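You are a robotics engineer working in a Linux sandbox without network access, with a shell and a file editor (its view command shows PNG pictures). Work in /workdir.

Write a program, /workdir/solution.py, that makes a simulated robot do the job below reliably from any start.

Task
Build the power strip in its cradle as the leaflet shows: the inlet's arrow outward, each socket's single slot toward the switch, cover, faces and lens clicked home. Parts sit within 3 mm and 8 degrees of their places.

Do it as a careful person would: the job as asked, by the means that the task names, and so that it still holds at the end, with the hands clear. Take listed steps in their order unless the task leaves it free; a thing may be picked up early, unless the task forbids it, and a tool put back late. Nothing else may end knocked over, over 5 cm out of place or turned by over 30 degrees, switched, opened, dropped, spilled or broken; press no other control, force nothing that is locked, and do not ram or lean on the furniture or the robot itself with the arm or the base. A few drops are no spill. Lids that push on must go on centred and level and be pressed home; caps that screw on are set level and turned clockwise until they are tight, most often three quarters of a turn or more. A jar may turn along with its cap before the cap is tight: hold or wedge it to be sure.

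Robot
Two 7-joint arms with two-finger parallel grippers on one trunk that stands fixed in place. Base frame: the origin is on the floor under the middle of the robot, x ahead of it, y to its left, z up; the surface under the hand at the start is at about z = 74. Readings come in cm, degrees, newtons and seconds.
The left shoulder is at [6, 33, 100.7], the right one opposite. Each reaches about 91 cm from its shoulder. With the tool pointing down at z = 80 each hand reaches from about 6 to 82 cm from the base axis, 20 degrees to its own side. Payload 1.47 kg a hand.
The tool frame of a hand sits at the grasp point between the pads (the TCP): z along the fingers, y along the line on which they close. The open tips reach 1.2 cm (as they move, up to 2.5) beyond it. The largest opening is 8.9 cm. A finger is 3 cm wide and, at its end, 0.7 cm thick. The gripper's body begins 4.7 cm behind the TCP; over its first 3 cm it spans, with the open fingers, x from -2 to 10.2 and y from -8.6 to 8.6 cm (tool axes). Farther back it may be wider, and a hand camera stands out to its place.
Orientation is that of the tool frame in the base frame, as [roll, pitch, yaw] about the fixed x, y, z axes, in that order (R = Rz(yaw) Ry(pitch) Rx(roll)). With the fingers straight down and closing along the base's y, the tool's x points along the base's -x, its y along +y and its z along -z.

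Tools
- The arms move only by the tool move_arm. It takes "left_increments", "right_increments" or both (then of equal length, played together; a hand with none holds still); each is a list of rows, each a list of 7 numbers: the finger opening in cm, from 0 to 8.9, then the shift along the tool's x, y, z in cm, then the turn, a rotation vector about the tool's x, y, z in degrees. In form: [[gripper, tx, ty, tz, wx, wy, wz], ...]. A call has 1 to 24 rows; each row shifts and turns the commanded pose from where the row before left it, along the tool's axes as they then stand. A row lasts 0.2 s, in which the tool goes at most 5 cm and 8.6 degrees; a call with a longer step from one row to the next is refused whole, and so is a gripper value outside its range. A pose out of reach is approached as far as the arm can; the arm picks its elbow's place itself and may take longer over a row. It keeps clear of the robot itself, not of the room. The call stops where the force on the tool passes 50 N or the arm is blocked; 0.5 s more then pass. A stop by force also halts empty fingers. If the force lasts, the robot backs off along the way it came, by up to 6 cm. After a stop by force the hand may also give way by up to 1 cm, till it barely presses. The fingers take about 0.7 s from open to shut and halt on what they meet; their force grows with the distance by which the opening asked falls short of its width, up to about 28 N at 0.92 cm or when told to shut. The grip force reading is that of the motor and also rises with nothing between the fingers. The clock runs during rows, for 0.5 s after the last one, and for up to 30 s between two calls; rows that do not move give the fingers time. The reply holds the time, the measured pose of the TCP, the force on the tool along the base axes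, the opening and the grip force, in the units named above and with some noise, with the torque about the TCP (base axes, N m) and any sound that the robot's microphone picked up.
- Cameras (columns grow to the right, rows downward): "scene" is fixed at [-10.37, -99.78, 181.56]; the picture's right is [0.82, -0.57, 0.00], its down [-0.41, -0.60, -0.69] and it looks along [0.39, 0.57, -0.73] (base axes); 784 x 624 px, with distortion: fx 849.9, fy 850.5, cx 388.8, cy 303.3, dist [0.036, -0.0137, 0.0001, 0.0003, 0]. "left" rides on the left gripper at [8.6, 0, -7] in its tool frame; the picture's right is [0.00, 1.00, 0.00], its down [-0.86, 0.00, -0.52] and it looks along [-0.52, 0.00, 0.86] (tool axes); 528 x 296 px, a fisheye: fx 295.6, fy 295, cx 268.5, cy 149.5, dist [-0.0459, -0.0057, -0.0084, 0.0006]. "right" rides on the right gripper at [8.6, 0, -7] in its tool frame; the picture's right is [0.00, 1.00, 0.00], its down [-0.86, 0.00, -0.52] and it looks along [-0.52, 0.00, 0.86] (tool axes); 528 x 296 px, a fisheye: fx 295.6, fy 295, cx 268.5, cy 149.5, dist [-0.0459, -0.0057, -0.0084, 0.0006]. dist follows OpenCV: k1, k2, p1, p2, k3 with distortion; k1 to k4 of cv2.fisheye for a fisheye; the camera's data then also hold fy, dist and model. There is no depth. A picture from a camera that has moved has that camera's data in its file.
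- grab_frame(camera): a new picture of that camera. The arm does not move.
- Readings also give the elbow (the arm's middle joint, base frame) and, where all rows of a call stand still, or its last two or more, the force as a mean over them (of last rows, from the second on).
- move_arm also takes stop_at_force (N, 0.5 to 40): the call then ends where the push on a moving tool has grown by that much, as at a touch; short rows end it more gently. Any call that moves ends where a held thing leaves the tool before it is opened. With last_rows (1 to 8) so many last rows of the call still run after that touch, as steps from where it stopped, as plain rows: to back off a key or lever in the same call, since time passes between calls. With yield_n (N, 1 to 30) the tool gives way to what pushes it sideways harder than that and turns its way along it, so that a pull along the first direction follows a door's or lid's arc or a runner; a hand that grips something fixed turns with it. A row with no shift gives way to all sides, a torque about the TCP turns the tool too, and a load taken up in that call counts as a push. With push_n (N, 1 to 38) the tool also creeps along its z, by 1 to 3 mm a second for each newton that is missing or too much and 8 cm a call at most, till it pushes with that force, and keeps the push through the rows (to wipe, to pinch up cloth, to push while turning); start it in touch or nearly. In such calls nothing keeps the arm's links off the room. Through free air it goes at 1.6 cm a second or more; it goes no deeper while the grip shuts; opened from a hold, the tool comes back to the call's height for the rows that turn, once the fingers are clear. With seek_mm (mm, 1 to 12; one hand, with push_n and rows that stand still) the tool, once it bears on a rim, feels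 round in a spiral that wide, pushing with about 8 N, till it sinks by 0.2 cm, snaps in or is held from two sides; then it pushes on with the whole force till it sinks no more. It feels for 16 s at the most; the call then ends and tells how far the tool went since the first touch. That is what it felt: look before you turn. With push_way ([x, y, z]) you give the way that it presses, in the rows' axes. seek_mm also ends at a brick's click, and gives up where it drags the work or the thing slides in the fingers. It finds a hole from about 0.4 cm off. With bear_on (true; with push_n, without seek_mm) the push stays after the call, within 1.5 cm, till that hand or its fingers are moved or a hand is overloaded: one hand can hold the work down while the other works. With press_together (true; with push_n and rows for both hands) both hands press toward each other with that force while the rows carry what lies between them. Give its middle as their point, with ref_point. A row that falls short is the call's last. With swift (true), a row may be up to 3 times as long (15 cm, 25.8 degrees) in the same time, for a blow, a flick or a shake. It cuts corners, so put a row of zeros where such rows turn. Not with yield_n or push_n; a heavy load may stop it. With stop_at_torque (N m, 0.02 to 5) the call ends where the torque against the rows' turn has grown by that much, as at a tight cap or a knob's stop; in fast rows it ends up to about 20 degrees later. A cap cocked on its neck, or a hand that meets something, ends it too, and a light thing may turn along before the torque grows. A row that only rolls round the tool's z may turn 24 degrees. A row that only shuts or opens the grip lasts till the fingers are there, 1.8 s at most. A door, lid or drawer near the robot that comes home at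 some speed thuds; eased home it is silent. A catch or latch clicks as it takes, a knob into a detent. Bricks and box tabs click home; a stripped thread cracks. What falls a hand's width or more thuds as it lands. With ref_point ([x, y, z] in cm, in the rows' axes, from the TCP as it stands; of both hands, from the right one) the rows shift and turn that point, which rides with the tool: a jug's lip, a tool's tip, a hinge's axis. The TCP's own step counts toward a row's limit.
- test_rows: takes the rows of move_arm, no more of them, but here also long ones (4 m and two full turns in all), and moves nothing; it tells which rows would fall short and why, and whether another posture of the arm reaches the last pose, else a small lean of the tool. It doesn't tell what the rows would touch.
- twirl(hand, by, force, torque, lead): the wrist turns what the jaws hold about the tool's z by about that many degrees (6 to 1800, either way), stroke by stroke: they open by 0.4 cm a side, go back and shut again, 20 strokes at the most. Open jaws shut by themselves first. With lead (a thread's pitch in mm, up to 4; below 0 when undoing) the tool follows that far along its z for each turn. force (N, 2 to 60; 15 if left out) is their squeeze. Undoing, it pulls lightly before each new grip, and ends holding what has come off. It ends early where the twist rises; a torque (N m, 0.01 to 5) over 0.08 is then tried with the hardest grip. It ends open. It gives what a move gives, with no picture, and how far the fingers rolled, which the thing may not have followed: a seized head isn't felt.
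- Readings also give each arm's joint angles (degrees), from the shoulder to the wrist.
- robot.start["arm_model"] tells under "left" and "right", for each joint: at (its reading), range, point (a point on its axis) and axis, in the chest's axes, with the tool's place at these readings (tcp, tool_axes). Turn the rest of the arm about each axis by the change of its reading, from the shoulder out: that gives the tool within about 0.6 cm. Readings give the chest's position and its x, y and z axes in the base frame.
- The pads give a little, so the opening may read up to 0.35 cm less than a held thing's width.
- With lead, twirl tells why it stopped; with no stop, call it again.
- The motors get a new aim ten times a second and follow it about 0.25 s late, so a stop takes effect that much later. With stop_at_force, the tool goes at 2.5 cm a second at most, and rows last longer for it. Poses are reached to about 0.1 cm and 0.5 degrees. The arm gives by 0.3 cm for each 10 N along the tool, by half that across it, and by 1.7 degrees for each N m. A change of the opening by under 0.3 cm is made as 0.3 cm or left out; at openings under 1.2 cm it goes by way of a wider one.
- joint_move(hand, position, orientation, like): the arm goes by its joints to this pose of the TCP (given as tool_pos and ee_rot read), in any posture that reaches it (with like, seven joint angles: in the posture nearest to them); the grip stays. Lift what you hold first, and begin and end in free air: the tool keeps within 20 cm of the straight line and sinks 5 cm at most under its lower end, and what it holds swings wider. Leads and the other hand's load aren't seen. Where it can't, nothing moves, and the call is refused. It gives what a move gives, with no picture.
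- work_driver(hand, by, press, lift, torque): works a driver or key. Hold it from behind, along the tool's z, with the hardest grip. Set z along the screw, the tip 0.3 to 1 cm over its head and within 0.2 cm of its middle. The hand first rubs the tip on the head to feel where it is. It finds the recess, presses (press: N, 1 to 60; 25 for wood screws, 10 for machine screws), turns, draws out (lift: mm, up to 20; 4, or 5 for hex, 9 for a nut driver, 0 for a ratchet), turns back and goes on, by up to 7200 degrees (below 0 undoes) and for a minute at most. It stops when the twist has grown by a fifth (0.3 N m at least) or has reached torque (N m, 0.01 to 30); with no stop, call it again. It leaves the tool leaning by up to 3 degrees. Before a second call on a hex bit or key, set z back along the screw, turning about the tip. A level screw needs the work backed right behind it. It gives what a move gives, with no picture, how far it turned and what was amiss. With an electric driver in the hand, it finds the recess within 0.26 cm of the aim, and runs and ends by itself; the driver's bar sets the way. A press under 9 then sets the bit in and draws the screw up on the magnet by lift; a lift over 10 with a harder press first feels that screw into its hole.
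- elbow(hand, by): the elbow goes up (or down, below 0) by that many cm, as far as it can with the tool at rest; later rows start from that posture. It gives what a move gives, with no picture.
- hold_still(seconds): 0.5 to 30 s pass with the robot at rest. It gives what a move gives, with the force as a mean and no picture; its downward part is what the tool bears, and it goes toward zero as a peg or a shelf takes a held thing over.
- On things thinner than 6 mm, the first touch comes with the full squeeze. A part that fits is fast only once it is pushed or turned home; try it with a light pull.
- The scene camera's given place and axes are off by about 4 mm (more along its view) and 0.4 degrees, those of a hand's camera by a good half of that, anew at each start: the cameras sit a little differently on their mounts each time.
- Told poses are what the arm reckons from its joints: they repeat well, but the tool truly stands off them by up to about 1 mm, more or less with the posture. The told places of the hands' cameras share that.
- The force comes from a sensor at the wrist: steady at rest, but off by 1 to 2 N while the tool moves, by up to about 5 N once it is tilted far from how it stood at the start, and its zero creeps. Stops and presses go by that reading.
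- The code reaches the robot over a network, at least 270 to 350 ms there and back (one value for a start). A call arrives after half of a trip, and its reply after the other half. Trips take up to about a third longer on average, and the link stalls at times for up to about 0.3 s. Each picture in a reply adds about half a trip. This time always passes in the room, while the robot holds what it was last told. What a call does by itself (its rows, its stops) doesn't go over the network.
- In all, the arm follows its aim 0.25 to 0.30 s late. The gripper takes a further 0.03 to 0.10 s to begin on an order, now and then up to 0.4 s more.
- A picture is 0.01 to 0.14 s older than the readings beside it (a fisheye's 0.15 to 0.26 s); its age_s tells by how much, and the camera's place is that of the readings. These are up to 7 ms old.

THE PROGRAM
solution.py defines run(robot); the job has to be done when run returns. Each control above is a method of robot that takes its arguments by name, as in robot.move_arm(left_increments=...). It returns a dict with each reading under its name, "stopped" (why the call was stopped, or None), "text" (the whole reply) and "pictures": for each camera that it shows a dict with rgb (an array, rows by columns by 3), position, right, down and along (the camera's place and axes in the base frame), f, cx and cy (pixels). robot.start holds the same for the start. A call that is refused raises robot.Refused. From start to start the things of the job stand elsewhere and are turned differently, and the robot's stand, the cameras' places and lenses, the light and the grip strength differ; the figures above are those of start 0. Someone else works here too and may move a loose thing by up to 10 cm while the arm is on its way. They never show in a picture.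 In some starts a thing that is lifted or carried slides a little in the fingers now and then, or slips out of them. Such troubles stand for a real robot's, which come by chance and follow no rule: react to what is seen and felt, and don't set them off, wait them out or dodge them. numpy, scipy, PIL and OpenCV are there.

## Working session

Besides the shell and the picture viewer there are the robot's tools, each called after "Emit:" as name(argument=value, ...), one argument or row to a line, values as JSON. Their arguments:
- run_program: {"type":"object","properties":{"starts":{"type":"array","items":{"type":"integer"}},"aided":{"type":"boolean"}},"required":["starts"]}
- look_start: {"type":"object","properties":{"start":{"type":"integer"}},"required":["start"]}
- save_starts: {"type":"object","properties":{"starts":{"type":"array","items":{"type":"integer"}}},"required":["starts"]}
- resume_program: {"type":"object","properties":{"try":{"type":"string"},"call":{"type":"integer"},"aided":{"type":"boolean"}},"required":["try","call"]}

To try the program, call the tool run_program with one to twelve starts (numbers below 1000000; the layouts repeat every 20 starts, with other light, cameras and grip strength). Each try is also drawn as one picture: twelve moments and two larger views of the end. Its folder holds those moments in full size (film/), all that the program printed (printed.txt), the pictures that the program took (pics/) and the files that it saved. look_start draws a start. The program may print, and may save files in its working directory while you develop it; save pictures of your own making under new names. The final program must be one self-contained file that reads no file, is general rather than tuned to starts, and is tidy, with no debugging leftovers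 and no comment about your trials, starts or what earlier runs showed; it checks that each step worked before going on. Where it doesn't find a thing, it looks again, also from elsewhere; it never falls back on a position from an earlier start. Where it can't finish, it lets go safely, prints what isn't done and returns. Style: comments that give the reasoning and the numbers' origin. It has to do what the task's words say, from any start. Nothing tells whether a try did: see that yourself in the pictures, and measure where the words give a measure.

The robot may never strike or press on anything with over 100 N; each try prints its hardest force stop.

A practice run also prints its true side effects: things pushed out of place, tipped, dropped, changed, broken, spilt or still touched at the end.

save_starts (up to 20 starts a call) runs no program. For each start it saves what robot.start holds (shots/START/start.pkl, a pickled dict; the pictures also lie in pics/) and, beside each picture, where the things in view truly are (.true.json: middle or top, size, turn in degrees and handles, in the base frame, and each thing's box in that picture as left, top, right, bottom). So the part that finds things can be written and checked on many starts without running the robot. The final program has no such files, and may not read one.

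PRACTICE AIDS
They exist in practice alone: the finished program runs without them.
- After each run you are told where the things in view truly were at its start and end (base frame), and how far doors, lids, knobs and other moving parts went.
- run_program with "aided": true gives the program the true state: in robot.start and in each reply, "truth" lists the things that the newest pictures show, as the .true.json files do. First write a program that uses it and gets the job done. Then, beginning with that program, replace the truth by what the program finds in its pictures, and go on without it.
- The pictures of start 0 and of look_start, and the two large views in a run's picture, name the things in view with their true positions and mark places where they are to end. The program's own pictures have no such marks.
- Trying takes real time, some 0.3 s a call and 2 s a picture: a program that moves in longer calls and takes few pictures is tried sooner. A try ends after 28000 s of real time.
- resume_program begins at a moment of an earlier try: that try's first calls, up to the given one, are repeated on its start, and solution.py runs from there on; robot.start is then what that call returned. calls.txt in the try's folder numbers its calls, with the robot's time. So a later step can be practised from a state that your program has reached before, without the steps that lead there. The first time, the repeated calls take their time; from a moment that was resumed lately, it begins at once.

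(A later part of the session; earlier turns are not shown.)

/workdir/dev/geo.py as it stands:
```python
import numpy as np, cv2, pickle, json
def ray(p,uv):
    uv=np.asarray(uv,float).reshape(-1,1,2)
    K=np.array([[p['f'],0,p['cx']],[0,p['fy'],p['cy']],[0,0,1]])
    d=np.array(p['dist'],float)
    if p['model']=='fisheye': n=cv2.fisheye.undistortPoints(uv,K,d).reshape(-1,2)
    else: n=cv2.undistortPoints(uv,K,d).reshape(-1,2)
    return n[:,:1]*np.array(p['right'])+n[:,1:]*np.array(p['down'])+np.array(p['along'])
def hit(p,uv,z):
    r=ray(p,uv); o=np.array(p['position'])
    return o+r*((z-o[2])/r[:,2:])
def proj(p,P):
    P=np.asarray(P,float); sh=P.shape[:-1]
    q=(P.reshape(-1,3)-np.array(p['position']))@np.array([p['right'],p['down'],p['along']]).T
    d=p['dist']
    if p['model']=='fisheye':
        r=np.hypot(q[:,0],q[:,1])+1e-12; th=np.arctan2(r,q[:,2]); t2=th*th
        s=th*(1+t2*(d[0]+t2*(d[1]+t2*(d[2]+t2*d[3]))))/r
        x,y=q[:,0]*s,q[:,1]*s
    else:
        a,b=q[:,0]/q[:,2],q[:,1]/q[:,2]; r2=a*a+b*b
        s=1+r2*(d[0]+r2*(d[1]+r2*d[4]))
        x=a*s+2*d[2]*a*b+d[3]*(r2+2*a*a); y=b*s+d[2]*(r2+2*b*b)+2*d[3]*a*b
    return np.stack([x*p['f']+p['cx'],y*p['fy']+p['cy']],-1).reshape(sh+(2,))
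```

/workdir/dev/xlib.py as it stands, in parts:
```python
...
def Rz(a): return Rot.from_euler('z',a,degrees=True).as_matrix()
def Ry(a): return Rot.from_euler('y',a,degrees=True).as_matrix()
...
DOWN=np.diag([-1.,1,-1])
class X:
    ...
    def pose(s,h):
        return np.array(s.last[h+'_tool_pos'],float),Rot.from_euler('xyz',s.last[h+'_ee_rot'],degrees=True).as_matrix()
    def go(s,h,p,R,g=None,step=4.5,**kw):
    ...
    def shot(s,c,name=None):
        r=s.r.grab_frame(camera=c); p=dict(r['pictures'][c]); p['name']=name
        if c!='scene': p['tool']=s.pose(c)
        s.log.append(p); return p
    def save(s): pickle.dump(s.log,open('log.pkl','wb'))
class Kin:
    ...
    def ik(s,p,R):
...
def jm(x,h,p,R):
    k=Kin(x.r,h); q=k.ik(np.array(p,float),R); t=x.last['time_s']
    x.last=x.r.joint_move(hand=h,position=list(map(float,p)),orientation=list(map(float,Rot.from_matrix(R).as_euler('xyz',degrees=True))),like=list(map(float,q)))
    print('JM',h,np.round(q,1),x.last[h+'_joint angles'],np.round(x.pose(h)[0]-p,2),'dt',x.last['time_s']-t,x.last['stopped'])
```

```bash
cd /workdir; cat runs/005_start0/printed.txt | cut -c1-170
```

```text
JM left [ 14.8  15.4   0.  117.9  -0.   46.7 -75.2] [15.6, 15.5, -0.9, 117.9, 0.5, 46.6, -75.5] [ 0.    0.05 -0.05] dt 2.4 None
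jm                         t 2.4 meas-cmd [ 0.    0.05 -0.05] [-0.1 -0.   0.1] p [55.   20.05 84.95] [15.6, 15.5, -0.9, 117.9, 0.5, 46.6, -75.5]
hold                       t 4.2 meas-cmd [-0.01  0.   -0.03] [-0.1  0.  -0.1] p [54.99 20.   84.97] [15.7, 15.5, -0.9, 117.9, 0.5, 46.6, -75.6]
hold                       t 6.0 meas-cmd [-0.01  0.   -0.03] [-0.1  0.  -0.1] p [54.99 20.   84.97] [15.7, 15.5, -0.9, 117.9, 0.5, 46.6, -75.6]
[0, 0, 0](0, 0, 0)1/0      t 7.7 meas-cmd [-0.01  0.   -0.02] [-0.1  0.  -0.1] p [54.99 20.   84.98] [15.7, 15.5, -0.9, 117.9, 0.5, 46.6, -75.6]
[0, 0, 0](0, 0, 0)1/0      t 8.7 meas-cmd [-0.01  0.   -0.02] [-0.1  0.  -0.1] p [54.99 20.   84.98] [15.7, 15.5, -0.9, 117.9, 0.5, 46.6, -75.6]
[0.03, 0, 0](0, 0, 0)1/0   t 9.8 meas-cmd [-0.04  0.   -0.02] [-0.1  0.  -0.1] p [54.99 20.   84.98] [15.7, 15.5, -0.9, 117.9, 0.5, 46.6, -75.6]
[0.03, 0, 0](0, 0, 0)1/0   t 10.8 meas-cmd [-0.07  0.   -0.02] [-0.1  0.  -0.1] p [54.99 20.   84.98] [15.7, 15.5, -0.9, 117.9, 0.5, 46.6, -75.6]
[0.03, 0, 0](0, 0, 0)1/0   t 11.9 meas-cmd [ 0.05  0.04 -0.03] [-0.1  0.  -0.1] p [55.14 20.04 84.97] [15.6, 15.7, -0.9, 117.6, 0.5, 46.7, -75.7]
[0.03, 0, 0](0, 0, 0)1/0   t 12.9 meas-cmd [-0.    0.03 -0.03] [-0.1  0.  -0.1] p [55.12 20.03 84.97] [15.6, 15.7, -0.9, 117.6, 0.5, 46.7, -75.7]
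[0.03, 0, 0](0, 0, 0)1/0   t 14.0 meas-cmd [-0.03  0.03 -0.03] [-0.1  0.  -0.1] p [55.12 20.03 84.97] [15.6, 15.7, -0.9, 117.6, 0.5, 46.7, -75.7]
[-0.03, 0, 0](0, 0, 0)1/0  t 15.0 meas-cmd [-0.    0.03 -0.03] [-0.1  0.  -0.1] p [55.12 20.03 84.97] [15.6, 15.7, -0.9, 117.6, 0.5, 46.7, -75.7]
[-0.03, 0, 0](0, 0, 0)1/0  t 16.1 meas-cmd [ 0.03  0.03 -0.03] [-0.1  0.  -0.1] p [55.12 20.03 84.97] [15.6, 15.7, -0.9, 117.6, 0.5, 46.7, -75.7]
[-0.03, 0, 0](0, 0, 0)1/0  t 17.1 meas-cmd [ 0.06  0.03 -0.03] [-0.1  0.  -0.1] p [55.12 20.03 84.97] [15.6, 15.7, -0.9, 117.6, 0.5, 46.7, -75.7]
[-0.03, 0, 0](0, 0, 0)1/0  t 18.2 meas-cmd [-0.05 -0.01 -0.03] [-0.1  0.  -0.1] p [54.98 19.99 84.97] [15.7, 15.4, -0.9, 117.9, 0.5, 46.6, -75.6]
[-0.03, 0, 0](0, 0, 0)1/0  t 19.2 meas-cmd [ 0.    0.   -0.03] [-0.1  0.  -0.1] p [55.   20.   84.97] [15.7, 15.5, -0.9, 117.9, 0.5, 46.6, -75.6]
[0, 0.05, 0](0, 0, 0)1/0   t 20.3 meas-cmd [-0.01 -0.05 -0.03] [-0.1  0.  -0.1] p [54.99 20.   84.97] [15.7, 15.5, -0.9, 117.9, 0.5, 46.6, -75.6]
[0, 0.05, 0](0, 0, 0)1/0   t 21.4 meas-cmd [-0.01  0.03 -0.01] [-0.1  0.1 -0.1] p [54.99 20.13 84.99] [15.6, 15.4, -0.9, 118.0, 0.5, 46.6, -75.7]
[0, 0.05, 0](0, 0, 0)1/0   t 22.4 meas-cmd [-0.02 -0.02  0.02] [-0.1  0.  -0.1] p [54.98 20.13 85.02] [15.6, 15.3, -0.9, 118.0, 0.5, 46.6, -75.7]
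[0, 0.05, 0](0, 0, 0)1/0   t 23.5 meas-cmd [0.05 0.01 0.  ] [-0.1  0.  -0.1] p [55.05 20.21 85.  ] [15.5, 15.4, -0.9, 117.9, 0.5, 46.6, -75.9]
[0, -0.05, 0](0, 0, 0)1/0  t 24.5 meas-cmd [ 0.04  0.05 -0.01] [-0.1  0.  -0.1] p [55.04 20.2  84.99] [15.5, 15.4, -0.9, 118.0, 0.5, 46.6, -75.9]
[0, -0.05, 0](0, 0, 0)1/0  t 25.6 meas-cmd [-0.03  0.02  0.  ] [-0.1  0.  -0.1] p [54.97 20.12 85.  ] [15.6, 15.3, -0.9, 118.0, 0.5, 46.6, -75.7]
[0, -0.05, 0](0, 0, 0)1/0  t 26.6 meas-cmd [-0.03  0.08  0.  ] [-0.1  0.  -0.1] p [54.97 20.13 85.  ] [15.6, 15.4, -0.9, 118.0, 0.5, 46.6, -75.7]
[0, -0.05, 0](0, 0, 0)1/0  t 27.7 meas-cmd [-0.01 -0.04 -0.01] [-0.1  0.  -0.1] p [54.99 19.96 84.99] [15.7, 15.5, -0.8, 117.9, 0.4, 46.7, -75.6]
[0, 0, -2](0, 0, 0)1/0     t 28.7 meas-cmd [0.01 0.01 0.04] [-0.1  0.  -0.1] p [55.01 20.01 83.04] [15.5, 17.5, -0.7, 118.7, 0.5, 43.8, -75.6]
hold                       t 30.5 meas-cmd [-0.01  0.02  0.03] [-0.1  0.  -0.1] p [54.99 20.02 83.03] [15.5, 17.5, -0.7, 118.7, 0.5, 43.8, -75.6]
[0, 0, -2](0, 0, 0)1/0     t 31.6 meas-cmd [ 0.03 -0.03 -0.02] [-0.1  0.  -0.1] p [55.03 19.97 80.98] [15.4, 19.8, -0.6, 119.3, 0.5, 40.9, -75.6]
hold                       t 33.4 meas-cmd [ 0.   -0.01 -0.03] [-0.1  0.  -0.1] p [55.   19.99 80.97] [15.4, 19.8, -0.6, 119.4, 0.5, 40.8, -75.6]
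[0, 0, -0.5](0, 0, 0)4/2   t 35.5 meas-cmd [ 0.03 -0.02  0.01] [-0.1  0.  -0.1] p [55.03 19.98 80.51] [15.4, 20.3, -0.6, 119.5, 0.5, 40.2, -75.6]
[0, 0, -0.5](0, 0, 0)4/2   t 37.5 meas-cmd [-0.04  0.04  0.09] [-0.1  0.  -0.1] p [54.96 20.04 80.09] [15.3, 20.7, -0.5, 119.8, 0.5, 39.5, -75.6]
[0, 0, -0.5](0, 0, 0)4/2   t 39.6 meas-cmd [-0.04  0.03  0.07] [-0.1  0.  -0.1] p [54.96 20.03 79.57] [15.3, 21.3, -0.5, 119.9, 0.5, 38.8, -75.6]
[0, 0, -0.5](0, 0, 0)4/2   t 41.6 meas-cmd [-0.04  0.03  0.1 ] [-0.1  0.  -0.1] p [54.96 20.03 79.1 ] [15.3, 21.9, -0.5, 119.9, 0.5, 38.1, -75.6]
[0, 0, 6](0, 0, 0)2/4      t 43.7 meas-cmd [ 0.01 -0.06  0.07] [-0.1  0.  -0.1] p [55.01 19.94 85.07] [15.0, 15.4, -0.2, 117.8, 0.2, 46.8, -75.4]
[3, 0, 0](0, 0, 0)2/4      t 45.7 meas-cmd [-0.01  0.    0.07] [-0.1  0.  -0.1] p [57.99 20.   85.07] [14.3, 20.2, -0.3, 110.8, 0.3, 49.0, -76.3]
[-3, 0, 0](0, 0, 0)2/4     t 47.8 meas-cmd [ 0.01 -0.02  0.08] [-0.1  0.  -0.1] p [55.01 19.98 85.08] [14.7, 15.4, 0.1, 117.9, 0.1, 46.7, -75.3]
[0, 3, 0](0, 0, 0)2/4      t 49.8 meas-cmd [-0.02  0.02  0.14] [-0.1  0.  -0.1] p [54.98 23.02 85.14] [12.3, 14.1, -0.9, 119.5, 0.4, 46.4, -78.9]
[0, -3, 0](0, 0, 0)2/4     t 51.9 meas-cmd [ 0.   -0.02  0.07] [-0.1  0.  -0.1] p [55.   19.98 85.07] [14.5, 15.4, 0.4, 117.9, 0.0, 46.8, -75.3]
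[0, 0, 0][0, 0, 0.2]1/0    t 52.9 meas-cmd [ 0.   -0.03  0.08] [-0.1 -0.  -0.3] p [55.   19.97 85.08] [14.5, 15.4, 0.4, 117.9, 0.0, 46.8, -75.3]
[0, 0, 0][0, 0, 0.2]1/0    t 54.0 meas-cmd [ 0.   -0.03  0.08] [-0.1 -0.   0. ] p [55.   19.97 85.08] [14.5, 15.4, 0.3, 117.9, 0.0, 46.8, -74.8]
[0, 0, 0][0, 0, 0.2]1/0    t 55.0 meas-cmd [ 0.   -0.02  0.08] [-0.1 -0.  -0.2] p [55.   19.98 85.08] [14.5, 15.4, 0.3, 117.9, 0.0, 46.8, -74.8]
[0, 0, 0][0, 0, -0.2]1/0   t 56.1 meas-cmd [ 0.   -0.02  0.08] [-0.1 -0.   0. ] p [55.   19.98 85.08] [14.5, 15.4, 0.3, 117.9, 0.0, 46.8, -74.8]
[0, 0, 0][0, 0, -0.2]1/0   t 57.1 meas-cmd [ 0.   -0.02  0.08] [-0.1 -0.   0.2] p [55.   19.98 85.08] [14.5, 15.4, 0.3, 117.9, 0.0, 46.8, -74.8]
[0, 0, 0][0, 0, -0.2]1/0   t 58.2 meas-cmd [ 0.   -0.02  0.08] [-0.1  0.  -0.1] p [55.   19.98 85.08] [14.4, 15.4, 0.4, 117.9, 0.0, 46.8, -75.2]
[0, 0, -1](0, 0, 0)10/0    t 61.0 meas-cmd [ 0.   -0.02  0.1 ] [-0.1  0.  -0.1] p [55.   19.98 84.1 ] [14.4, 16.3, 0.5, 118.3, 0.0, 45.3, -75.2]
[0, 0, -1](0, 0, 0)10/0    t 63.9 meas-cmd [0.02 0.   0.06] [-0.1  0.  -0.1] p [55.02 20.   83.06] [14.3, 17.4, 0.5, 118.7, -0.1, 43.8, -75.2]
[0, 0, -1](0, 0, 0)10/0    t 66.8 meas-cmd [-0.04  0.03  0.03] [-0.1  0.  -0.1] p [54.96 20.03 82.03] [14.3, 18.5, 0.5, 119.2, -0.1, 42.3, -75.2]
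[0, 0, -1](0, 0, 0)3/0     t 68.2 meas-cmd [0.02 0.03 0.05] [-0.1  0.  -0.1] p [55.02 20.03 81.05] [14.2, 19.7, 0.6, 119.4, -0.1, 41.0, -75.2]
[0, 0, -1](0, 0, 0)3/0     t 69.7 meas-cmd [0.03 0.05 0.15] [-0.1  0.  -0.1] p [55.03 20.05 80.15] [14.2, 20.7, 0.6, 119.7, -0.2, 39.6, -75.2]
[0, 0, -1](0, 0, 0)3/0     t 71.1 meas-cmd [-0.01  0.05  0.12] [-0.1  0.  -0.1] p [54.99 20.05 79.12] [14.1, 21.9, 0.7, 119.9, -0.2, 38.2, -75.1]
```

```bash
cd /workdir; cat >> dev/geo.py <<'EOF'
def ortho(p,c,yaw,z,xr,yr,s=100,grid=True,gain=None):
    a=np.radians(yaw); ex=np.array([np.cos(a),np.sin(a),0]); ey=np.array([-np.sin(a),np.cos(a),0])
    xs=np.arange(xr[0],xr[1],1/s); ys=np.arange(yr[1],yr[0],-1/s)
    P=np.array([c[0],c[1],z])+xs[None,:,None]*ex+ys[:,None,None]*ey
    uv=proj(p,P).astype(np.float32)
    im=cv2.remap(p['rgb'],uv[...,0],uv[...,1],cv2.INTER_CUBIC)
    if gain: im=np.clip((im.astype(float)-gain[0])*255/(gain[1]-gain[0]),0,255).astype(np.uint8)
    if grid:
        for x in np.arange(np.ceil(xr[0]*2)/2,xr[1],0.5):
            for y in np.arange(np.ceil(yr[0]*2)/2,yr[1],0.5):
                cv2.circle(im,(int(round((x-xr[0])*s)),int(round((yr[1]-y)*s))),2 if x%1==0 and y%1==0 else 1,(255,0,0),-1)
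            if x%1==0: cv2.putText(im,'%d'%x,(int((x-xr[0])*s)-8,14),0,.5,(255,255,0),1)
        for y in np.arange(np.ceil(yr[0]),yr[1]): cv2.putText(im,'%d'%y,(2,int((yr[1]-y)*s)+5),0,.5,(255,255,0),1)
    return im
EOF
python3 -c "
import sys; sys.path.insert(0,'dev')
from geo import *
L=pickle.load(open('runs/003_start0/log.pkl','rb'))
c=(40.3,-25.5)
R=[ortho(L[3],c,-87,74.8,(-17,-2),(-3.3,3.3),100,gain=(60,240)),ortho(L[0],c,-87,74.8,(2,17),(-3.3,3.3),100,gain=(60,240))]
cv2.imwrite('/tmp/a.png',np.vstack(R)[...,::-1])
for i in range(10): print(i,L[i]['position'],L[i]['along'])
"
```

```text
0 [ 40.79 -37.09  90.03] [ 0.003  -0.0017 -1.    ]
1 [ 40.35 -29.05  90.05] [ 0.0082  0.0017 -1.    ]
2 [ 40.1  -21.09  90.05] [-1.e-04 -1.e-04 -1.e+00]
3 [ 39.62 -13.03  90.08] [ 9.e-04  9.e-04 -1.e+00]
4 [ 32.81 -13.01  86.13] [ 5.189e-01 -4.000e-04 -8.548e-01]
5 [ 33.29 -21.13  86.1 ] [ 5.183e-01 -4.000e-04 -8.552e-01]
6 [ 33.72 -28.95  86.24] [ 5.186e-01 -2.000e-04 -8.551e-01]
7 [ 34.11 -37.07  86.16] [ 5.185e-01 -4.000e-04 -8.551e-01]
8 [ 39.73 -19.83  86.12] [ 0.0037  0.5193 -0.8546]
9 [ 40.79 -43.69  86.25] [-0.0021  0.5124 -0.8588]
```

View /tmp/a.png

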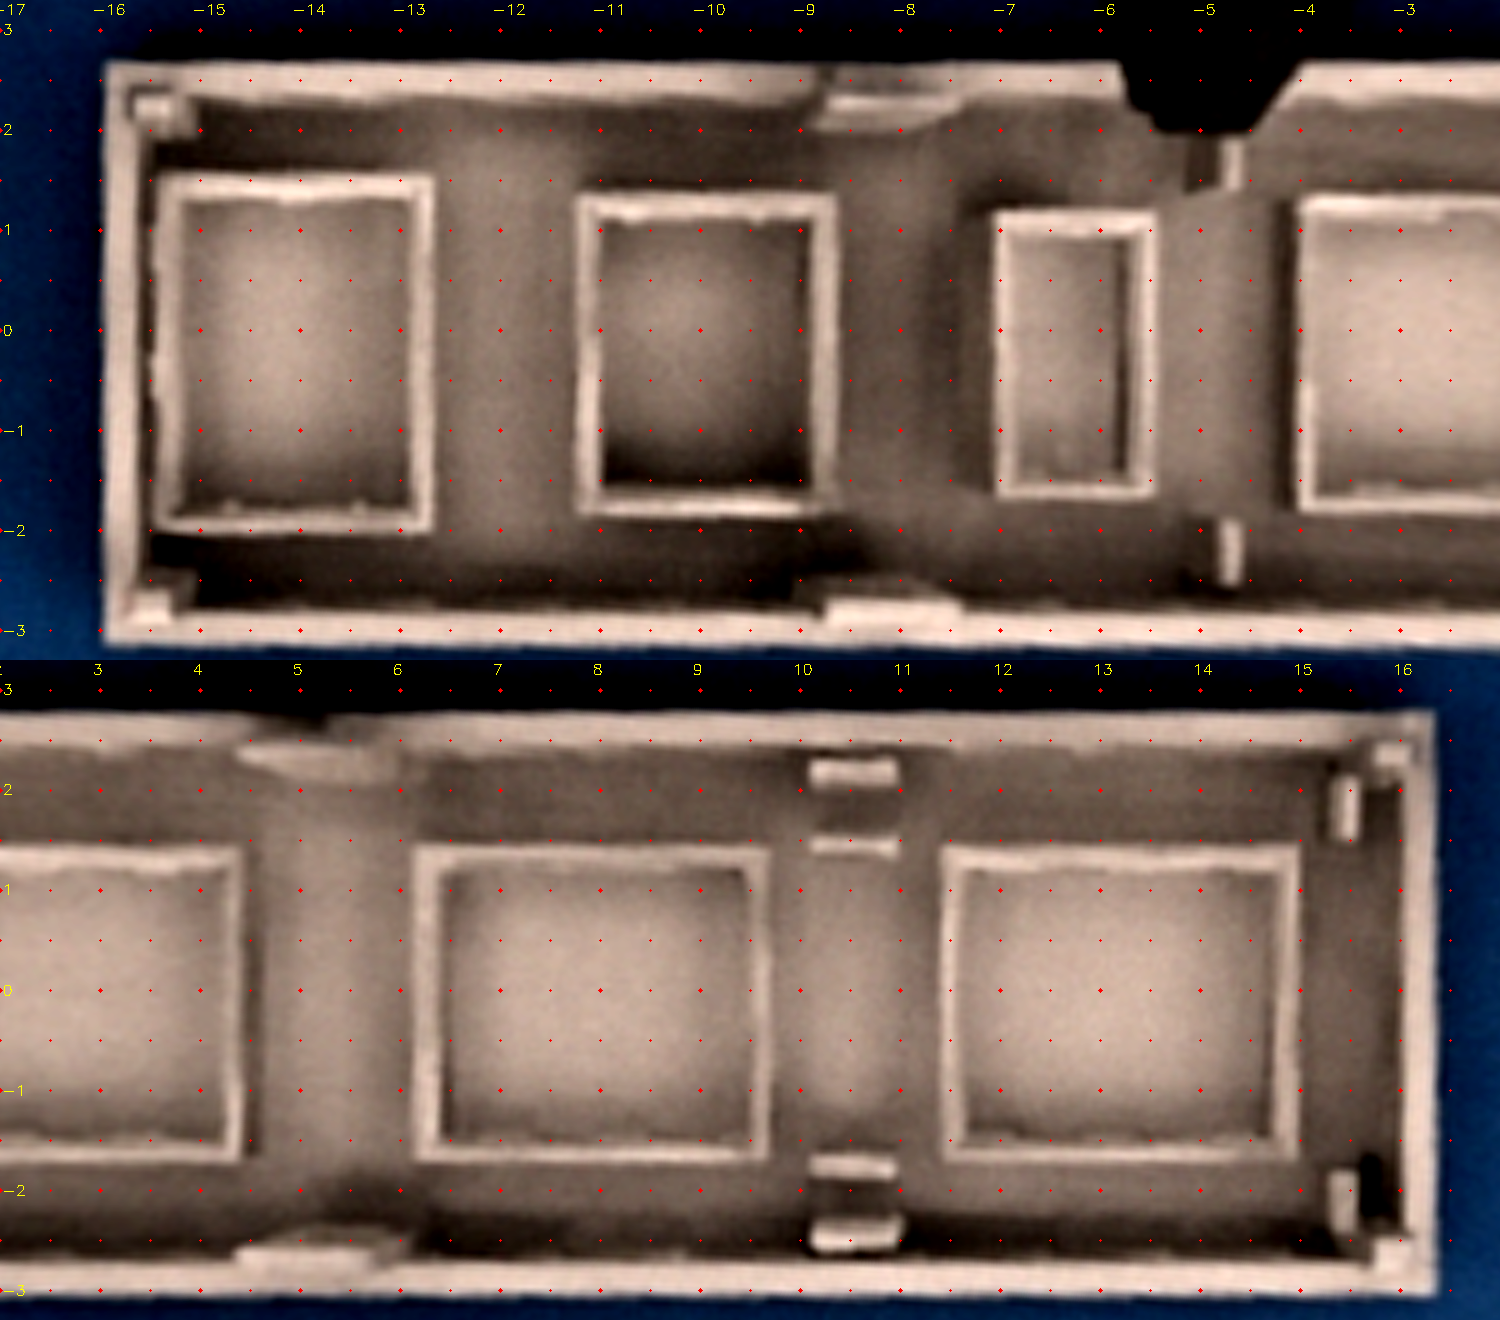

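```bash
mkdir -p /workdir/src; cd /workdir; cat > src/a_base.py <<'EOF'
import itertools

import cv2
import numpy as np
from scipy.spatial import ConvexHull
from scipy.spatial.transform import Rotation

# --------------------------------------------------------------------------------------------------
# Poses are 4 x 4 matrices; lengths are in cm and angles in degrees.
# --------------------------------------------------------------------------------------------------

inv = np.linalg.inv
norm = np.linalg.norm


def shift(x=0.0, y=0.0, z=0.0):
    T = np.eye(4)
    T[:3, 3] = x, y, z
    return T


def turn(x=0.0, y=0.0, z=0.0):
    """The pose turned by a rotation vector."""
    T = np.eye(4)
    T[:3, :3] = cv2.Rodrigues(np.radians(np.array([x, y, z], float)))[0]
    return T


def twist(v):
    """Six numbers (shift, rotation vector) as a pose."""
    return shift(*v[:3]) @ turn(*v[3:])


def untwist(T):
    return np.r_[T[:3, 3], Rotation.from_matrix(T[:3, :3]).as_rotvec(degrees=True)]


def apply(T, points):
    return np.asarray(points, float) @ T[:3, :3].T + T[:3, 3]


def wrap(angle):
    return (angle + 180.0) % 360.0 - 180.0


def heading(T):
    """The turn about the vertical, read from the y axis, which a lean of the tool leaves level."""
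    return np.degrees(np.arctan2(-T[0, 1], T[1, 1]))


def tool_pose(position, yaw, lean=0.0):
    """Fingers down. At yaw 0 the camera is on the -x side; a lean above 0 lifts it over the tips."""
    return shift(*position) @ turn(z=yaw) @ turn(y=180.0 + lean)


def lean_of(T):
    R = (turn(z=-heading(T)) @ T)[:3, :3]
    return np.degrees(np.arctan2(-R[0, 2], -R[2, 2]))
EOF
cat > src/c_arm.py <<'EOF'


# --------------------------------------------------------------------------------------------------
# The arms
# --------------------------------------------------------------------------------------------------

class Trouble(Exception):
    """A step did not work out; the text says how."""


class Kinematics:
    """One arm, from robot.start["arm_model"], used with its elbow straight up (third joint at 0)."""

    def __init__(self, start, hand):
        model = start["arm_model"][hand]
        chest = np.eye(4)
        chest[:3, :3] = np.array(start["chest axes"], float).T
        chest[:3, 3] = start["chest position"]
        self.at = np.array(model["at"], float)
        self.limits = np.array(model["range"], float)
        self.points = apply(chest, model["point"])
        self.axes = np.array(model["axis"], float) @ chest[:3, :3].T
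        self.axes /= norm(self.axes, axis=1, keepdims=True)
        self.tool = shift(*model["tcp"])
        self.tool[:3, :3] = Rotation.from_matrix(np.array(model["tool_axes"], float).T).as_matrix()
        self.tool = chest @ self.tool
        self.shoulder = self.points[0]

    def forward(self, q):
        """The tool's pose, and a point and the axis of each joint."""
        steps = Rotation.from_rotvec(self.axes * np.radians(q - self.at)[:, None]).as_matrix()
        T, points, axes = np.eye(4), np.zeros((7, 3)), np.zeros((7, 3))
        for i, step in enumerate(steps):
            points[i], axes[i] = apply(T, self.points[i]), T[:3, :3] @ self.axes[i]
            T[:3, 3] = points[i] - T[:3, :3] @ step @ self.points[i]
            T[:3, :3] = T[:3, :3] @ step
        return T @ self.tool, points, axes

    def solve(self, T):
        """Joint angles for the pose, or None (damped least squares from a half-bent arm)."""
        d = T[:3, 3] - self.shoulder
        q = np.array([np.degrees(np.arctan2(d[1], d[0])) * self.axes[0, 2], 0, 0, 100, 0, 80, 0.0])
        now, _, axes = self.forward(q)
        q[6] = wrap((heading(T) - heading(now)) * np.sign(axes[6, 2]))
        for _ in range(30):
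            now, points, axes = self.forward(q)
            error = np.r_[T[:3, 3] - now[:3, 3], 30 * cv2.Rodrigues(T[:3, :3] @ now[:3, :3].T)[0][:, 0]]
            if norm(error) < 0.03:
                return wrap(q + 5.0) - 5.0 * (np.arange(7) < 7) if q[6] < 170 and q[6] > -170 else wrap(q)
            J = np.vstack([np.cross(axes, now[:3, 3] - points).T, 30 * axes.T])
            J[:, 2] = 0
            step = np.degrees(J.T @ np.linalg.solve(J @ J.T + 0.5 * np.eye(6), error))
            q += step * min(1.0, 25 / np.abs(step).max())
        return None
EOF
cat > dev/e5.py <<'EOF'
def run(robot):
    x=X(robot)
    K={h:Kin(robot,h) for h in('left','right')}
    def view(h,name,P,yaw,dist=15,pitch=0):
        R=Rz(yaw)@Ry(pitch)@DOWN
        al=R@np.array([-0.518,0,0.855])
        c=np.array(P)-al*dist
        p=c-R@np.array([8.6,0,-7])
        q=K[h].ik(p,R)
        if q is None or abs(q[6])>172 or q[3]<25: print('skip',name,P,yaw,q); return
        p0,R0=x.pose(h)
        if np.linalg.norm(p-p0)>12 or np.abs(R-R0).max()>0.1: 
            x.go(h,[p0[0],p0[1],max(p0[2],86)],R0)
            try: jm(x,h,[p[0],p[1],max(p[2],86)],R)
            except robot.Refused as e: print(e); return
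        x.go(h,p,R); x.shot(h,name)
    jm(x,'left',[35,45,100],Rz(90)@DOWN)
    jm(x,'right',[45,-30,100],Rz(90)@DOWN)
    sh=lambda y:[40.3-(y+25.5)*0.052,y,75]
    for yaw,pitch,d in ((180,0,12.5),(180,-22,13),(-40,0,13),(90,0,12.5),(-90,0,12.5),(180,31,14)):
        for y in (-38,-30,-21,-13): view('right','shell',sh(y),yaw,d,pitch)
    for yaw,pitch,d in ((180,0,12.5),(90,0,12.5),(-90,-20,13),(90,-20,13),(-90,0,12.5)):
        for y in (-27,1): view('right','cradle',[57.1,y,74.5],yaw,d,pitch)
    for yaw,pitch,d in ((90,0,13),(135,0,13),(-90,10,13)):
        for y in (-19,-8,3): view('right','cover',[67.7,y,77],yaw,d,pitch)
    view('right','cover',[67.7,-10,76],-35,16,-30)
    for yaw,pitch,d in ((90,0,12.5),(180,0,12.5),(-90,0,12.5),(90,-35,14),(180,-25,13.5)):
        view('right','face',[55.1,-37.9,75],yaw,d,pitch)
        view('right','lens',[65.5,-35.5,75],yaw,d,pitch)
    for yaw,pitch,d in ((83,0,15),(173,0,14),(-97,0,15)): view('right','rail',[58.2,-52,75.5],yaw,d,pitch)
    p0,R0=x.pose('right'); x.go('right',[p0[0],p0[1],90],R0)
    jm(x,'right',[35,-45,100],Rz(90)@DOWN)
    for n,P,a in (('inlet',[61.4,33.9,76],78),('switch',[52.7,10,77],79),('res',[67.9,30,74.5],57),('block',[42.5,17.1,75.5],113),('shutter',[48.5,39.6,75],75)):
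        for da,pi in ((0,0),(90,0),(180,0),(45,-20)): view('left',n,P,a+da,13.5,pi)
    view('left','cover',[67.7,8,75.5],-90,16,-25)
    x.save()
EOF
cat dev/xlib.py dev/e5.py > solution.py
```

```text
(no output)
```

Emit:
run_program(
  starts=[0],
)

```text
start 0: the program ran to its end; ended at 378 s after 256 calls; force stops 0; side effects: none; picture: runs/006_start0/film.png
truly, at the start (base frame, cm): lower shell middle [40.3, -25.5, 74.9], turned -87.0 degrees; contact rail middle [58.4, -50.0, 75.2], turned -7.0 degrees; contact rail middle [57.9, -53.8, 75.2], turned -7.0 degrees; mains inlet middle [61.4, 33.9, 75.5], turned 78.0 degrees; rocker switch middle [52.7, 10.0, 76.2], turned -101.0 degrees; sleeved resistor middle [67.9, 30.0, 74.5], turned 147.0 degrees; contact block middle [42.5, 17.1, 75.0], turned 23.0 degrees; safety shutter middle [48.5, 39.6, 74.6], turned -105.0 degrees; contact block middle [45.3, -4.8, 75.0], turned 168.0 degrees; safety shutter middle [67.7, 25.3, 74.6], turned 52.0 degrees; contact block middle [75.3, -11.7, 75.0], turned 23.0 degrees; safety shutter middle [43.1, 24.2, 74.6], turned 93.0 degrees; contact block middle [41.3, 8.3, 75.0], turned -60.0 degrees; safety shutter middle [66.9, 20.4, 74.6], turned -70.0 degrees; strip cover middle [67.7, -8.0, 75.5], turned -91.0 degrees; socket face middle [74.0, -33.1, 74.7], turned -24.0 degrees
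truly, at the end (base frame, cm): lower shell middle [40.3, -25.5, 74.9], turned -87.0 degrees; contact rail middle [58.4, -50.0, 75.2], turned -7.0 degrees; contact rail middle [57.9, -53.8, 75.2], turned -7.0 degrees; mains inlet middle [61.4, 33.9, 75.5], turned 78.0 degrees; rocker switch middle [52.7, 10.0, 76.2], turned -101.0 degrees; sleeved resistor middle [67.9, 30.0, 74.5], turned 147.0 degrees; contact block middle [42.5, 17.1, 75.0], turned 23.0 degrees; contact block middle [45.3, -4.8, 75.0], turned 168.0 degrees; safety shutter middle [67.7, 25.3, 74.6], turned 52.0 degrees; contact block middle [75.3, -11.7, 75.0], turned 23.0 degrees; safety shutter middle [43.1, 24.2, 74.6], turned 93.0 degrees; contact block middle [41.3, 8.3, 75.0], turned -60.0 degrees; safety shutter middle [66.9, 20.4, 74.6], turned -70.0 degrees; strip cover middle [67.7, -8.0, 75.5], turned -91.0 degrees; socket face middle [74.0, -33.1, 74.7], turned -24.0 degrees; socket face middle [55.1, -37.9, 74.7], turned 1.0 degrees
 0.1 J [16.0, 5.9, 9.0, 141.4, -2.3, 32.5, 139.9] []
left t 340.2 err [ 0.06 -0.01  0.01] [-0.09 -0.04 -0.  ] F [0.0, 0.2, -0.4] w 8.88 0.0 J [15.9, -2.3, 9.3, 138.8, 0.1, 43.1, 138.1] []
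JM left [ 23.3  10.1   0.  121.2   0.5  68.6   1. ] [18.9, 10.1, 4.5, 121.4, -0.2, 68.4, 1.5] [-0.02  0.02  0.  ] dt 3.6999999999999886 None
left t 345.2 err [ 0.03  0.03 -0.05] [-0.  0.  0.] F [0.3, 0.1, 0.3] w 8.88 0.0 J [23.2, 16.3, 0.1, 123.8, 0.5, 59.9, 0.9] []
left t 346.9 err [-0.02  0.    0.03] [ 0.12  0.06 -0.03] F [-0.3, 0.0, -0.3] w 8.88 0.1 J [23.0, 10.2, 0.3, 121.1, 0.4, 68.7, 1.1] []
JM left [ -10.8    2.6    0.   133.    -0.    44.4 -115.8] [-1.0, 2.8, -9.8, 132.6, 0.7, 44.7, -116.2] [0.07 0.04 0.04] dt 3.3000000000000114 None
left t 351.5 err [-0.02 -0.05  0.02] [ 0.02 -0.32 -0.  ] F [0.0, 0.0, 0.2] w 8.88 0.1 J [-1.5, 10.8, -9.1, 135.9, 3.1, 33.2, -118.0] []
left t 353.4 err [-0.05  0.05  0.02] [ 0.07 -0.12 -0.  ] F [0.2, 0.1, 0.0] w 8.88 0.1 J [-1.3, 2.3, -9.5, 133.5, 0.5, 43.9, -116.2] []
JM left [ -9.8  -1.1   0.  137.4  -0.   43.7 -24.8] [-0.5, -1.3, -9.2, 137.6, -0.4, 43.5, -24.5] [0.01 0.01 0.03] dt 2.8000000000000114 None
left t 357.4 err [-0.04 -0.03 -0.  ] [-0.02  0.32 -0.1 ] F [0.1, -0.2, 0.0] w 8.88 0.0 J [-0.7, 7.8, -8.9, 139.9, 2.2, 32.7, -26.5] []
left t 359.2 err [-0.07  0.02  0.03] [-0.03 -0.1  -0.  ] F [-0.2, 0.0, -0.2] w 8.88 0.1 J [-0.6, -1.3, -9.2, 137.5, -0.3, 43.9, -24.6] []
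JM left [ -6.9   0.4   0.  135.7  -0.   43.9  68.1] [0.3, 0.3, -7.0, 135.7, -0.1, 44.0, 68.2] [-0.03 -0.04  0.02] dt 2.8000000000000114 None
left t 363.3 err [ 0.06  0.05 -0.04] [ 0.12  0.07 -0.2 ] F [0.0, 0.0, 0.2] w 8.88 0.1 J [0.0, 9.2, -6.8, 138.1, 1.8, 32.9, 66.7] []
left t 365.0 err [-0.12 -0.02  0.07] [-0.34 -0.12  0.4 ] F [0.1, 0.3, 0.3] w 8.88 0.1 J [0.2, 0.2, -7.2, 135.8, 0.4, 44.0, 67.9] []
JM left [ -0.8   8.1   0.  125.5 -20.6  58.1 -48.1] [0.2, 8.3, -1.1, 125.2, -20.4, 58.4, -48.4] [0.04 0.05 0.06] dt 3.3000000000000114 None
left t 369.7 err [-0.01 -0.09 -0.08] [-0.  0.  0.] F [0.0, 0.1, -0.1] w 8.88 0.0 J [0.2, 15.4, -1.6, 127.8, -22.9, 49.0, -44.5] []
left t 371.5 err [-0.11  0.04  0.01] [-0.09 -0.05  0.  ] F [-0.2, 0.2, -0.4] w 8.88 0.0 J [0.2, 7.8, -0.9, 125.9, -20.4, 58.0, -48.1] []
JM left [12.9 38.7  0.  83.5 29.9 55.7 86.3] [13.1, 38.6, -0.1, 83.8, 30.1, 55.4, 86.1] [-0.04 -0.02 -0.03] dt 3.6000000000000227 None
left t 377.0 err [ 0.12 -0.01  0.16] [0.2  0.09 0.06] F [0.0, -0.2, 0.2] w 8.88 0.0 J [13.0, 42.5, 0.4, 84.1, 30.9, 51.8, 84.2] []
```

```bash
cd /workdir; cat > src/b_vision.py <<'EOF'


# --------------------------------------------------------------------------------------------------
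# Seeing: the edges of a known shape are fitted to the edges in the pictures
# --------------------------------------------------------------------------------------------------

def box(sx, sy, z0, z1, x=0.0, y=0.0, bevel=(0, 0, 0, 0), bevel_height=0.0):
    """The corners of a box; bevel draws its top in on the -x, +x, -y and +y side."""
    xs, ys = (x - sx / 2, x + sx / 2), (y - sy / 2, y + sy / 2)
    top = itertools.product((xs[0] + bevel[0], xs[1] - bevel[1]), (ys[0] + bevel[2], ys[1] - bevel[3]), (z1,))
    return np.array(list(itertools.product(xs, ys, (z0, z1 - bevel_height))) + list(top))


def drum(radius, z0, z1, sides=20):
    a = np.arange(sides) * 2 * np.pi / sides
    return np.array([(radius * np.cos(t), radius * np.sin(t), z) for t in a for z in (z0, z1)])


def outline(corners, z):
    """A printed polygon on a level face, as a list of lines."""
    points = [np.array([x, y, z], float) for x, y in corners]
    return list(zip(points, points[1:] + points[:1]))


def hidden(planes, eye, points):
    """Which points lie behind or inside one of the convex solids given by their planes (solids, n, 4)."""
    at_points = planes[..., :3] @ points.T.astype(np.float32) + planes[..., 3:]
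    rate = (planes[..., :3] @ eye.astype(np.float32) + planes[..., 3])[..., None] - at_points
    cross = -at_points / np.where(np.abs(rate) < 1e-6, 1e-6, rate)
    enter = np.where(rate <= -1e-6, cross, 0).max(1)
    leave = np.where(rate > -1e-6, cross, 1).min(1)
    return (enter < leave).any(0)


class Shape:
    """Convex solids, and points along their edges and along lines printed on their level faces."""

    def __init__(self, solids, lines=(), step=0.15, plain=()):
        """The solids whose numbers are in plain only hide things; their own edges are not looked for."""
        self.solids = solids
        corners = np.vstack(solids)
        self.low, self.high = corners.min(0), corners.max(0)
        hulls = [ConvexHull(s) for s in solids]
        faces = [np.unique(h.equations.round(5), axis=0) for h in hulls]
        most = max(map(len, faces))
        planes = np.array([np.vstack([f] + [f[:1]] * (most - len(f))) for f in faces], np.float32)
        self.planes = planes + np.float32([0, 0, 0, 0.012])  # drawn in, so that no edge hides itself
        up = np.array([0, 0, 1.0])
        edges = [(a, b, up, up, -1) for a, b in lines]
        for k, h in enumerate(hulls):
            for i, j in zip(np.repeat(np.arange(len(h.simplices)), 3), h.neighbors.ravel()):
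                n1, n2 = h.equations[i, :3], h.equations[j, :3]
                if i < j and n1 @ n2 < 0.9999 and k not in plain:
                    edges.append((*h.points[np.intersect1d(h.simplices[i], h.simplices[j])], n1, n2, k))
        rows = []
        for number, (a, b, n1, n2, k) in enumerate(edges):
            length = norm(b - a)
            margin = min(0.08, length / 2)  # corners are blurred
            n = int((length - 2 * margin) / step) + 1
            for t in margin + (np.arange(n) + 0.5) / n * (length - 2 * margin):
                rows.append(np.r_[a + (b - a) * t / length, (b - a) / length, n1, n2, k, number])
        rows = np.array(rows).reshape(-1, 14)
        # Where an edge runs in or along another solid there is no line to be seen.
        inside = (planes[..., :3] @ rows[:, :3].T + planes[..., 3:]).max(1) < 0.01
        rows = rows[(inside.sum(0) <= 1) | (rows[:, 12] < 0)]
        self.points, self.tangents, self.side1, self.side2 = np.split(rows[:, :12], 4, axis=1)
        self.edge_number = rows[:, 13].astype(int)
        # The facets of a round thing show only at its outline.
        self.smooth = ((self.side1 * self.side2).sum(1) > 0.9) & (rows[:, 12] >= 0)

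    def visible(self, eye):
        """The numbers of the edge points seen from eye (in the shape's own frame)."""
        sight = eye - self.points
        front1, front2 = (sight * self.side1).sum(1) > 0, (sight * self.side2).sum(1) > 0
        index = np.flatnonzero(np.where(self.smooth, front1 != front2, front1 | front2))
        return index[~hidden(self.planes, eye, self.points[index])]


def sample(image, uv):
    """The image's values at pixel places of any shape."""
    flat = uv.reshape(-1, 2).astype(np.float32)
    grid = np.resize(flat, (len(flat) // 256 + 1, 256, 2))
    values = cv2.remap(image, grid, None, cv2.INTER_LINEAR, borderMode=cv2.BORDER_REPLICATE)
    return values.reshape(grid.shape[0] * 256, -1)[:len(flat)].reshape(uv.shape[:-1] + image.shape[2:])


class View:
    """One picture. arm.lens is the error of the camera's told place, which calibrating finds."""

    def __init__(self, picture, arm=None):
        self.arm, self.data = arm, picture
        self.rgb = np.asarray(picture["rgb"])[..., :3]
        self.image = cv2.GaussianBlur(self.rgb.astype(np.float32), (0, 0), 0.6)
        self.told = shift(*picture["position"])
        axes = np.array([picture["right"], picture["down"], picture["along"]], float).T
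        self.told[:3, :3] = Rotation.from_matrix(axes).as_matrix()
        self.tool = self.told @ inv(arm.mount) if arm else None
        self.width = arm.width if arm else None
        self.screens = []  # (shape, pose) of what may stand in front of the thing looked at

    @property
    def pose(self):
        return self.told @ twist(self.arm.lens) if self.arm else self.told

    def pixels(self, q):
        """Points in the camera's frame to pixels, by OpenCV's two lens models."""
        c, k = self.data, self.data["dist"]
        x, y, z = q[..., 0], q[..., 1], q[..., 2]
        if c["model"] == "fisheye":
            r = np.hypot(x, y) + 1e-9
            a = np.minimum(np.arctan2(r, z), 1.35)  # the polynomial turns back beyond that
            b = a * a
            s = a * (1 + b * (k[0] + b * (k[1] + b * (k[2] + b * k[3])))) / r
            x, y = x * s, y * s
        else:
            x, y = x / z, y / z
            b = np.minimum(x * x + y * y, 1.0)
            s = 1 + b * (k[0] + b * (k[1] + b * k[4]))
            x, y = (x * s + 2 * k[2] * x * y + k[3] * (b + 2 * x * x),
                    y * s + 2 * k[3] * x * y + k[2] * (b + 2 * y * y))
        return np.stack([x * c["f"] + c["cx"], y * c["fy"] + c["cy"]], -1)

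    def project(self, points):
        return self.pixels(apply(inv(self.pose), points))

    def within(self, uv, margin=4):
        rows, columns = self.rgb.shape[:2]
        return ((uv > margin) & (uv < (columns - 1 - margin, rows - 1 - margin))).all(-1)

    def screened(self, points):
        """Which points (base frame) are behind the screens."""
        behind = np.zeros(len(points), bool)
        eye = self.pose[:3, 3]
        for shape, pose in self.screens:
            back = inv(pose)
            local, local_eye = apply(back, points), apply(back, eye)
            near = np.flatnonzero(hidden(shape.bounds, local_eye, local) & ~behind)
            behind[near] = hidden(shape.planes, local_eye, local[near])
        return behind

    def edge_offsets(self, uv, normal, reach):
        """How far along each normal the likeliest edge lies (pixels), and its contrast."""
        steps = np.arange(-np.ceil(reach) - 1.5, np.ceil(reach) + 1.75, 0.5)
        along = normal[:, ::-1] * (1, -1)
        line = uv[:, None] + steps[None, :, None] * normal[:, None]
        profile = sum(sample(self.image, line + s * along[:, None]) for s in (-1.0, 0.0, 1.0)) / 3
        slope = norm(profile[:, 2:] - profile[:, :-2], axis=-1)
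        before, peak, after = slope[:, :-2], slope[:, 1:-1], slope[:, 2:]
        merit = np.sqrt(peak) * np.exp(-(steps[2:-2] / reach) ** 2) * ((peak >= before) & (peak > after))
        best = (np.arange(len(uv)), merit.argmax(1))
        bend = np.minimum(before[best] - 2 * peak[best] + after[best], -1e-6)
        offset = steps[2:-2][best[1]] + np.clip(0.25 * (before[best] - after[best]) / bend, -0.5, 0.5)
        return offset, peak[best] * (merit[best] > 0)


def seen_edges(view, shape, in_camera):
    """The shape's edge points that the view shows: their numbers, pixels and normals in the picture."""
    index = shape.visible(inv(in_camera)[:3, 3])
    points = apply(in_camera, shape.points[index])
    uv = view.pixels(points)
    along = view.pixels(points + 0.01 * shape.tangents[index] @ in_camera[:3, :3].T) - uv
    length = norm(along, axis=1)
    keep = view.within(uv) & (length * norm(points, axis=1) > 0.003 * view.data["f"])  # not seen end on
    keep[keep] = ~view.screened(apply(view.pose, points[keep]))
    return index[keep], uv[keep], along[keep, ::-1] * (1, -1) / length[keep, None]


def fit_edges(terms, spread, reaches=(5, 4, 3, 2, 1.5, 1.5), start=None):
    """Find the numbers x that lay the shapes' edges on the pictures' edges.

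    Each term is (view, shape, function from x to the shape's pose in the camera's frame); spread is how
    far each number is expected from zero. Gives x, its standard error, and for each term the count of
    edge points in view and of those found within a pixel.
    """
    spread = np.asarray(spread, float)
    x = np.zeros(len(spread)) if start is None else np.array(start, float)
    for reach in reaches:
        rows, misses, weights, counts = [np.zeros((0, len(x)))], [[]], [[]], []
        for view, shape, place in terms:
            T = place(x)
            index, uv, normal = seen_edges(view, shape, T)
            if len(index) == 0:
                counts.append((0, 0))
                continue
            offset, contrast = view.edge_offsets(uv, normal, reach)
            J = np.zeros((len(index), len(x)))
            for i, dx in enumerate(np.eye(len(x)) * 1e-3):
                moved = place(x + dx)
                if (moved != T).any():
                    J[:, i] = ((view.pixels(apply(moved, shape.points[index])) - uv) * normal).sum(1) * 1e3
            rows.append(J)
            misses.append(offset)
            weights.append(np.clip((contrast - 2.0) / 12.0, 0, 1))  # grain alone gives about 2
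            counts.append((len(index), int(((np.abs(offset) < 1.0) & (contrast > 5)).sum())))
        J, miss, weight = np.vstack(rows), np.concatenate(misses), np.concatenate(weights)
        step = np.zeros(len(x))
        for _ in range(4):
            w = weight / (1 + ((miss - J @ step) / (0.35 * reach)) ** 2) ** 2
            H = J.T @ (J * w[:, None]) + np.diag(spread ** -2.0)
            step = np.linalg.solve(H, J.T @ (w * miss) - x / spread ** 2)
        x += step
    return x, np.sqrt(np.diag(inv(H))), np.array(counts)
EOF
python3 - <<'EOF'
import re
s=open('/workdir/src/b_vision.py').read()
s=s.replace("""        up = np.array([0, 0, 1.0])
""","""        self.bounds = np.float32([np.c_[np.vstack([np.eye(3), -np.eye(3)]), np.r_[-self.high, self.low]]])
        up = np.array([0, 0, 1.0])
""")
open('/workdir/src/b_vision.py','w').write(s)
EOF
cat > dev/m0.py <<'EOF'
import pickle,sys
exec(open('/workdir/src/a_base.py').read()); exec(open('/workdir/src/b_vision.py').read())
np.set_printoptions(precision=3,suppress=True,linewidth=200)
class A:
    def __init__(s): s.lens=np.zeros(6); s.mount=np.eye(4); s.width=8.88
ARM={'left':A(),'right':A()}
def load(run,split):
    L=pickle.load(open(f'/workdir/runs/{run}/log.pkl','rb')); V=[]
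    for i,p in enumerate(L):
        if p['model']!='fisheye': continue
        v=View(p,ARM['right' if split(i,p) else 'left']); v.name=p['name']
        T=shift(*p['tool'][0]); T[:3,:3]=p['tool'][1]; v.tool=T
        v.screens=[(FING,T)]
        V.append(v)
    return V
FING=Shape([box(3.6,2.0,-6,1.5,0,s*5.25) for s in(-1,1)]+[box(4,4,-7,-2.5,0,s*5.6) for s in(-1,1)])
def draw(v,shape,pose,scale=3,crop=None,gam=1,pts=True):
    idx,uv,n=seen_edges(v,shape,inv(v.pose)@pose)
    im=cv2.resize((255*(v.rgb/255.)**gam).astype(np.uint8),None,fx=scale,fy=scale,interpolation=cv2.INTER_CUBIC)
    if pts:
        for u in uv: cv2.circle(im,tuple(int(round(a*16)) for a in (u+.5)*scale-.5),14,(255,0,255),-1,cv2.LINE_AA,4)
    if crop is not None:
        c=(v.project(np.array(crop[0],float))+.5)*scale; im=cv2.getRectSubPix(im,crop[1],tuple(map(float,c)))
    return im
def save(rows,fn='/tmp/a.png'): cv2.imwrite(fn,np.vstack([np.hstack(r) for r in rows])[...,::-1])
def ortho(v,pose,z,xr,yr,s=100,gain=(0,255),plane='z'):
    xs=np.arange(xr[0],xr[1]-1e-6,1/s); ys=np.arange(yr[1],yr[0]+1e-6,-1/s)
    X,Y=np.meshgrid(xs,ys); Z=X*0+z
    P={'z':(X,Y,Z),'y':(X,Z,Y),'x':(Z,X,Y)}[plane]
    uv=v.project(apply(pose,np.stack(P,-1))).astype(np.float32)
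    im=cv2.remap(v.rgb,uv,None,cv2.INTER_CUBIC)
    im=np.clip((im.astype(float)-gain[0])*255/(gain[1]-gain[0]),0,255).astype(np.uint8)
    for x in np.arange(np.ceil(xr[0]*2)/2,xr[1],0.5):
        for y in np.arange(np.ceil(yr[0]*2)/2,yr[1],0.5):
            cv2.circle(im,(int(round((x-xr[0])*s)),int(round((yr[1]-y)*s))),2 if x%1==0 and y%1==0 else 1,(255,0,0),-1)
        if x%1==0: cv2.putText(im,'%d'%x,(int((x-xr[0])*s)-8,14),0,.5,(255,255,0),1)
    for y in np.arange(np.ceil(yr[0]),yr[1]): cv2.putText(im,'%d'%y,(2,int((yr[1]-y)*s)+5),0,.5,(255,255,0),1)
    return im
V3=load('003_start0',lambda i,p:i<24)
L6=pickle.load(open('/workdir/runs/006_start0/log.pkl','rb')); n6=[i for i,p in enumerate(L6) if p['name']=='inlet'][0]
V6=load('006_start0',lambda i,p:i<n6)
V=V3+V6
by=lambda n:[v for v in V if v.name==n]
EOF
cat > /tmp/t.py <<'EOF'
exec(open('/workdir/dev/m0.py').read())
from collections import Counter; print(Counter(v.name for v in V))
# calibrate on plain outlines: face top + slots, cover top, cradle plate
face=Shape([box(4.4,4.2,0.7,1.5)])
cover=Shape([box(32,5.6,0,3.1)],step=.4)
shell=Shape([box(32,5.6,0,1.0)],step=.4)
P={'face':shift(55.1,-37.9,74)@turn(z=1),'cover':shift(67.7,-8,74)@turn(z=-91),'shell':shift(40.3,-25.5,74)@turn(z=-87)}
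S={'face':face,'cover':cover,'shell':shell}
vs=by('shell')
save([[draw(v,shell,P['shell'],1.5,pts=False) for v in vs[k:k+2]] for k in (10,14,22)]+[[draw(v,shell,P['shell'],1.5,pts=False) for v in (vs[13],vs[17])]])
EOF
python3 /tmp/t.py
```

```text
Counter({'shell': 33, 'cradle': 14, 'cover': 14, 'face': 7, 'inlet': 7, 'switch': 7, 'res': 7, 'block': 7, 'shutter': 7, 'lens': 6, 'rail': 6})
```

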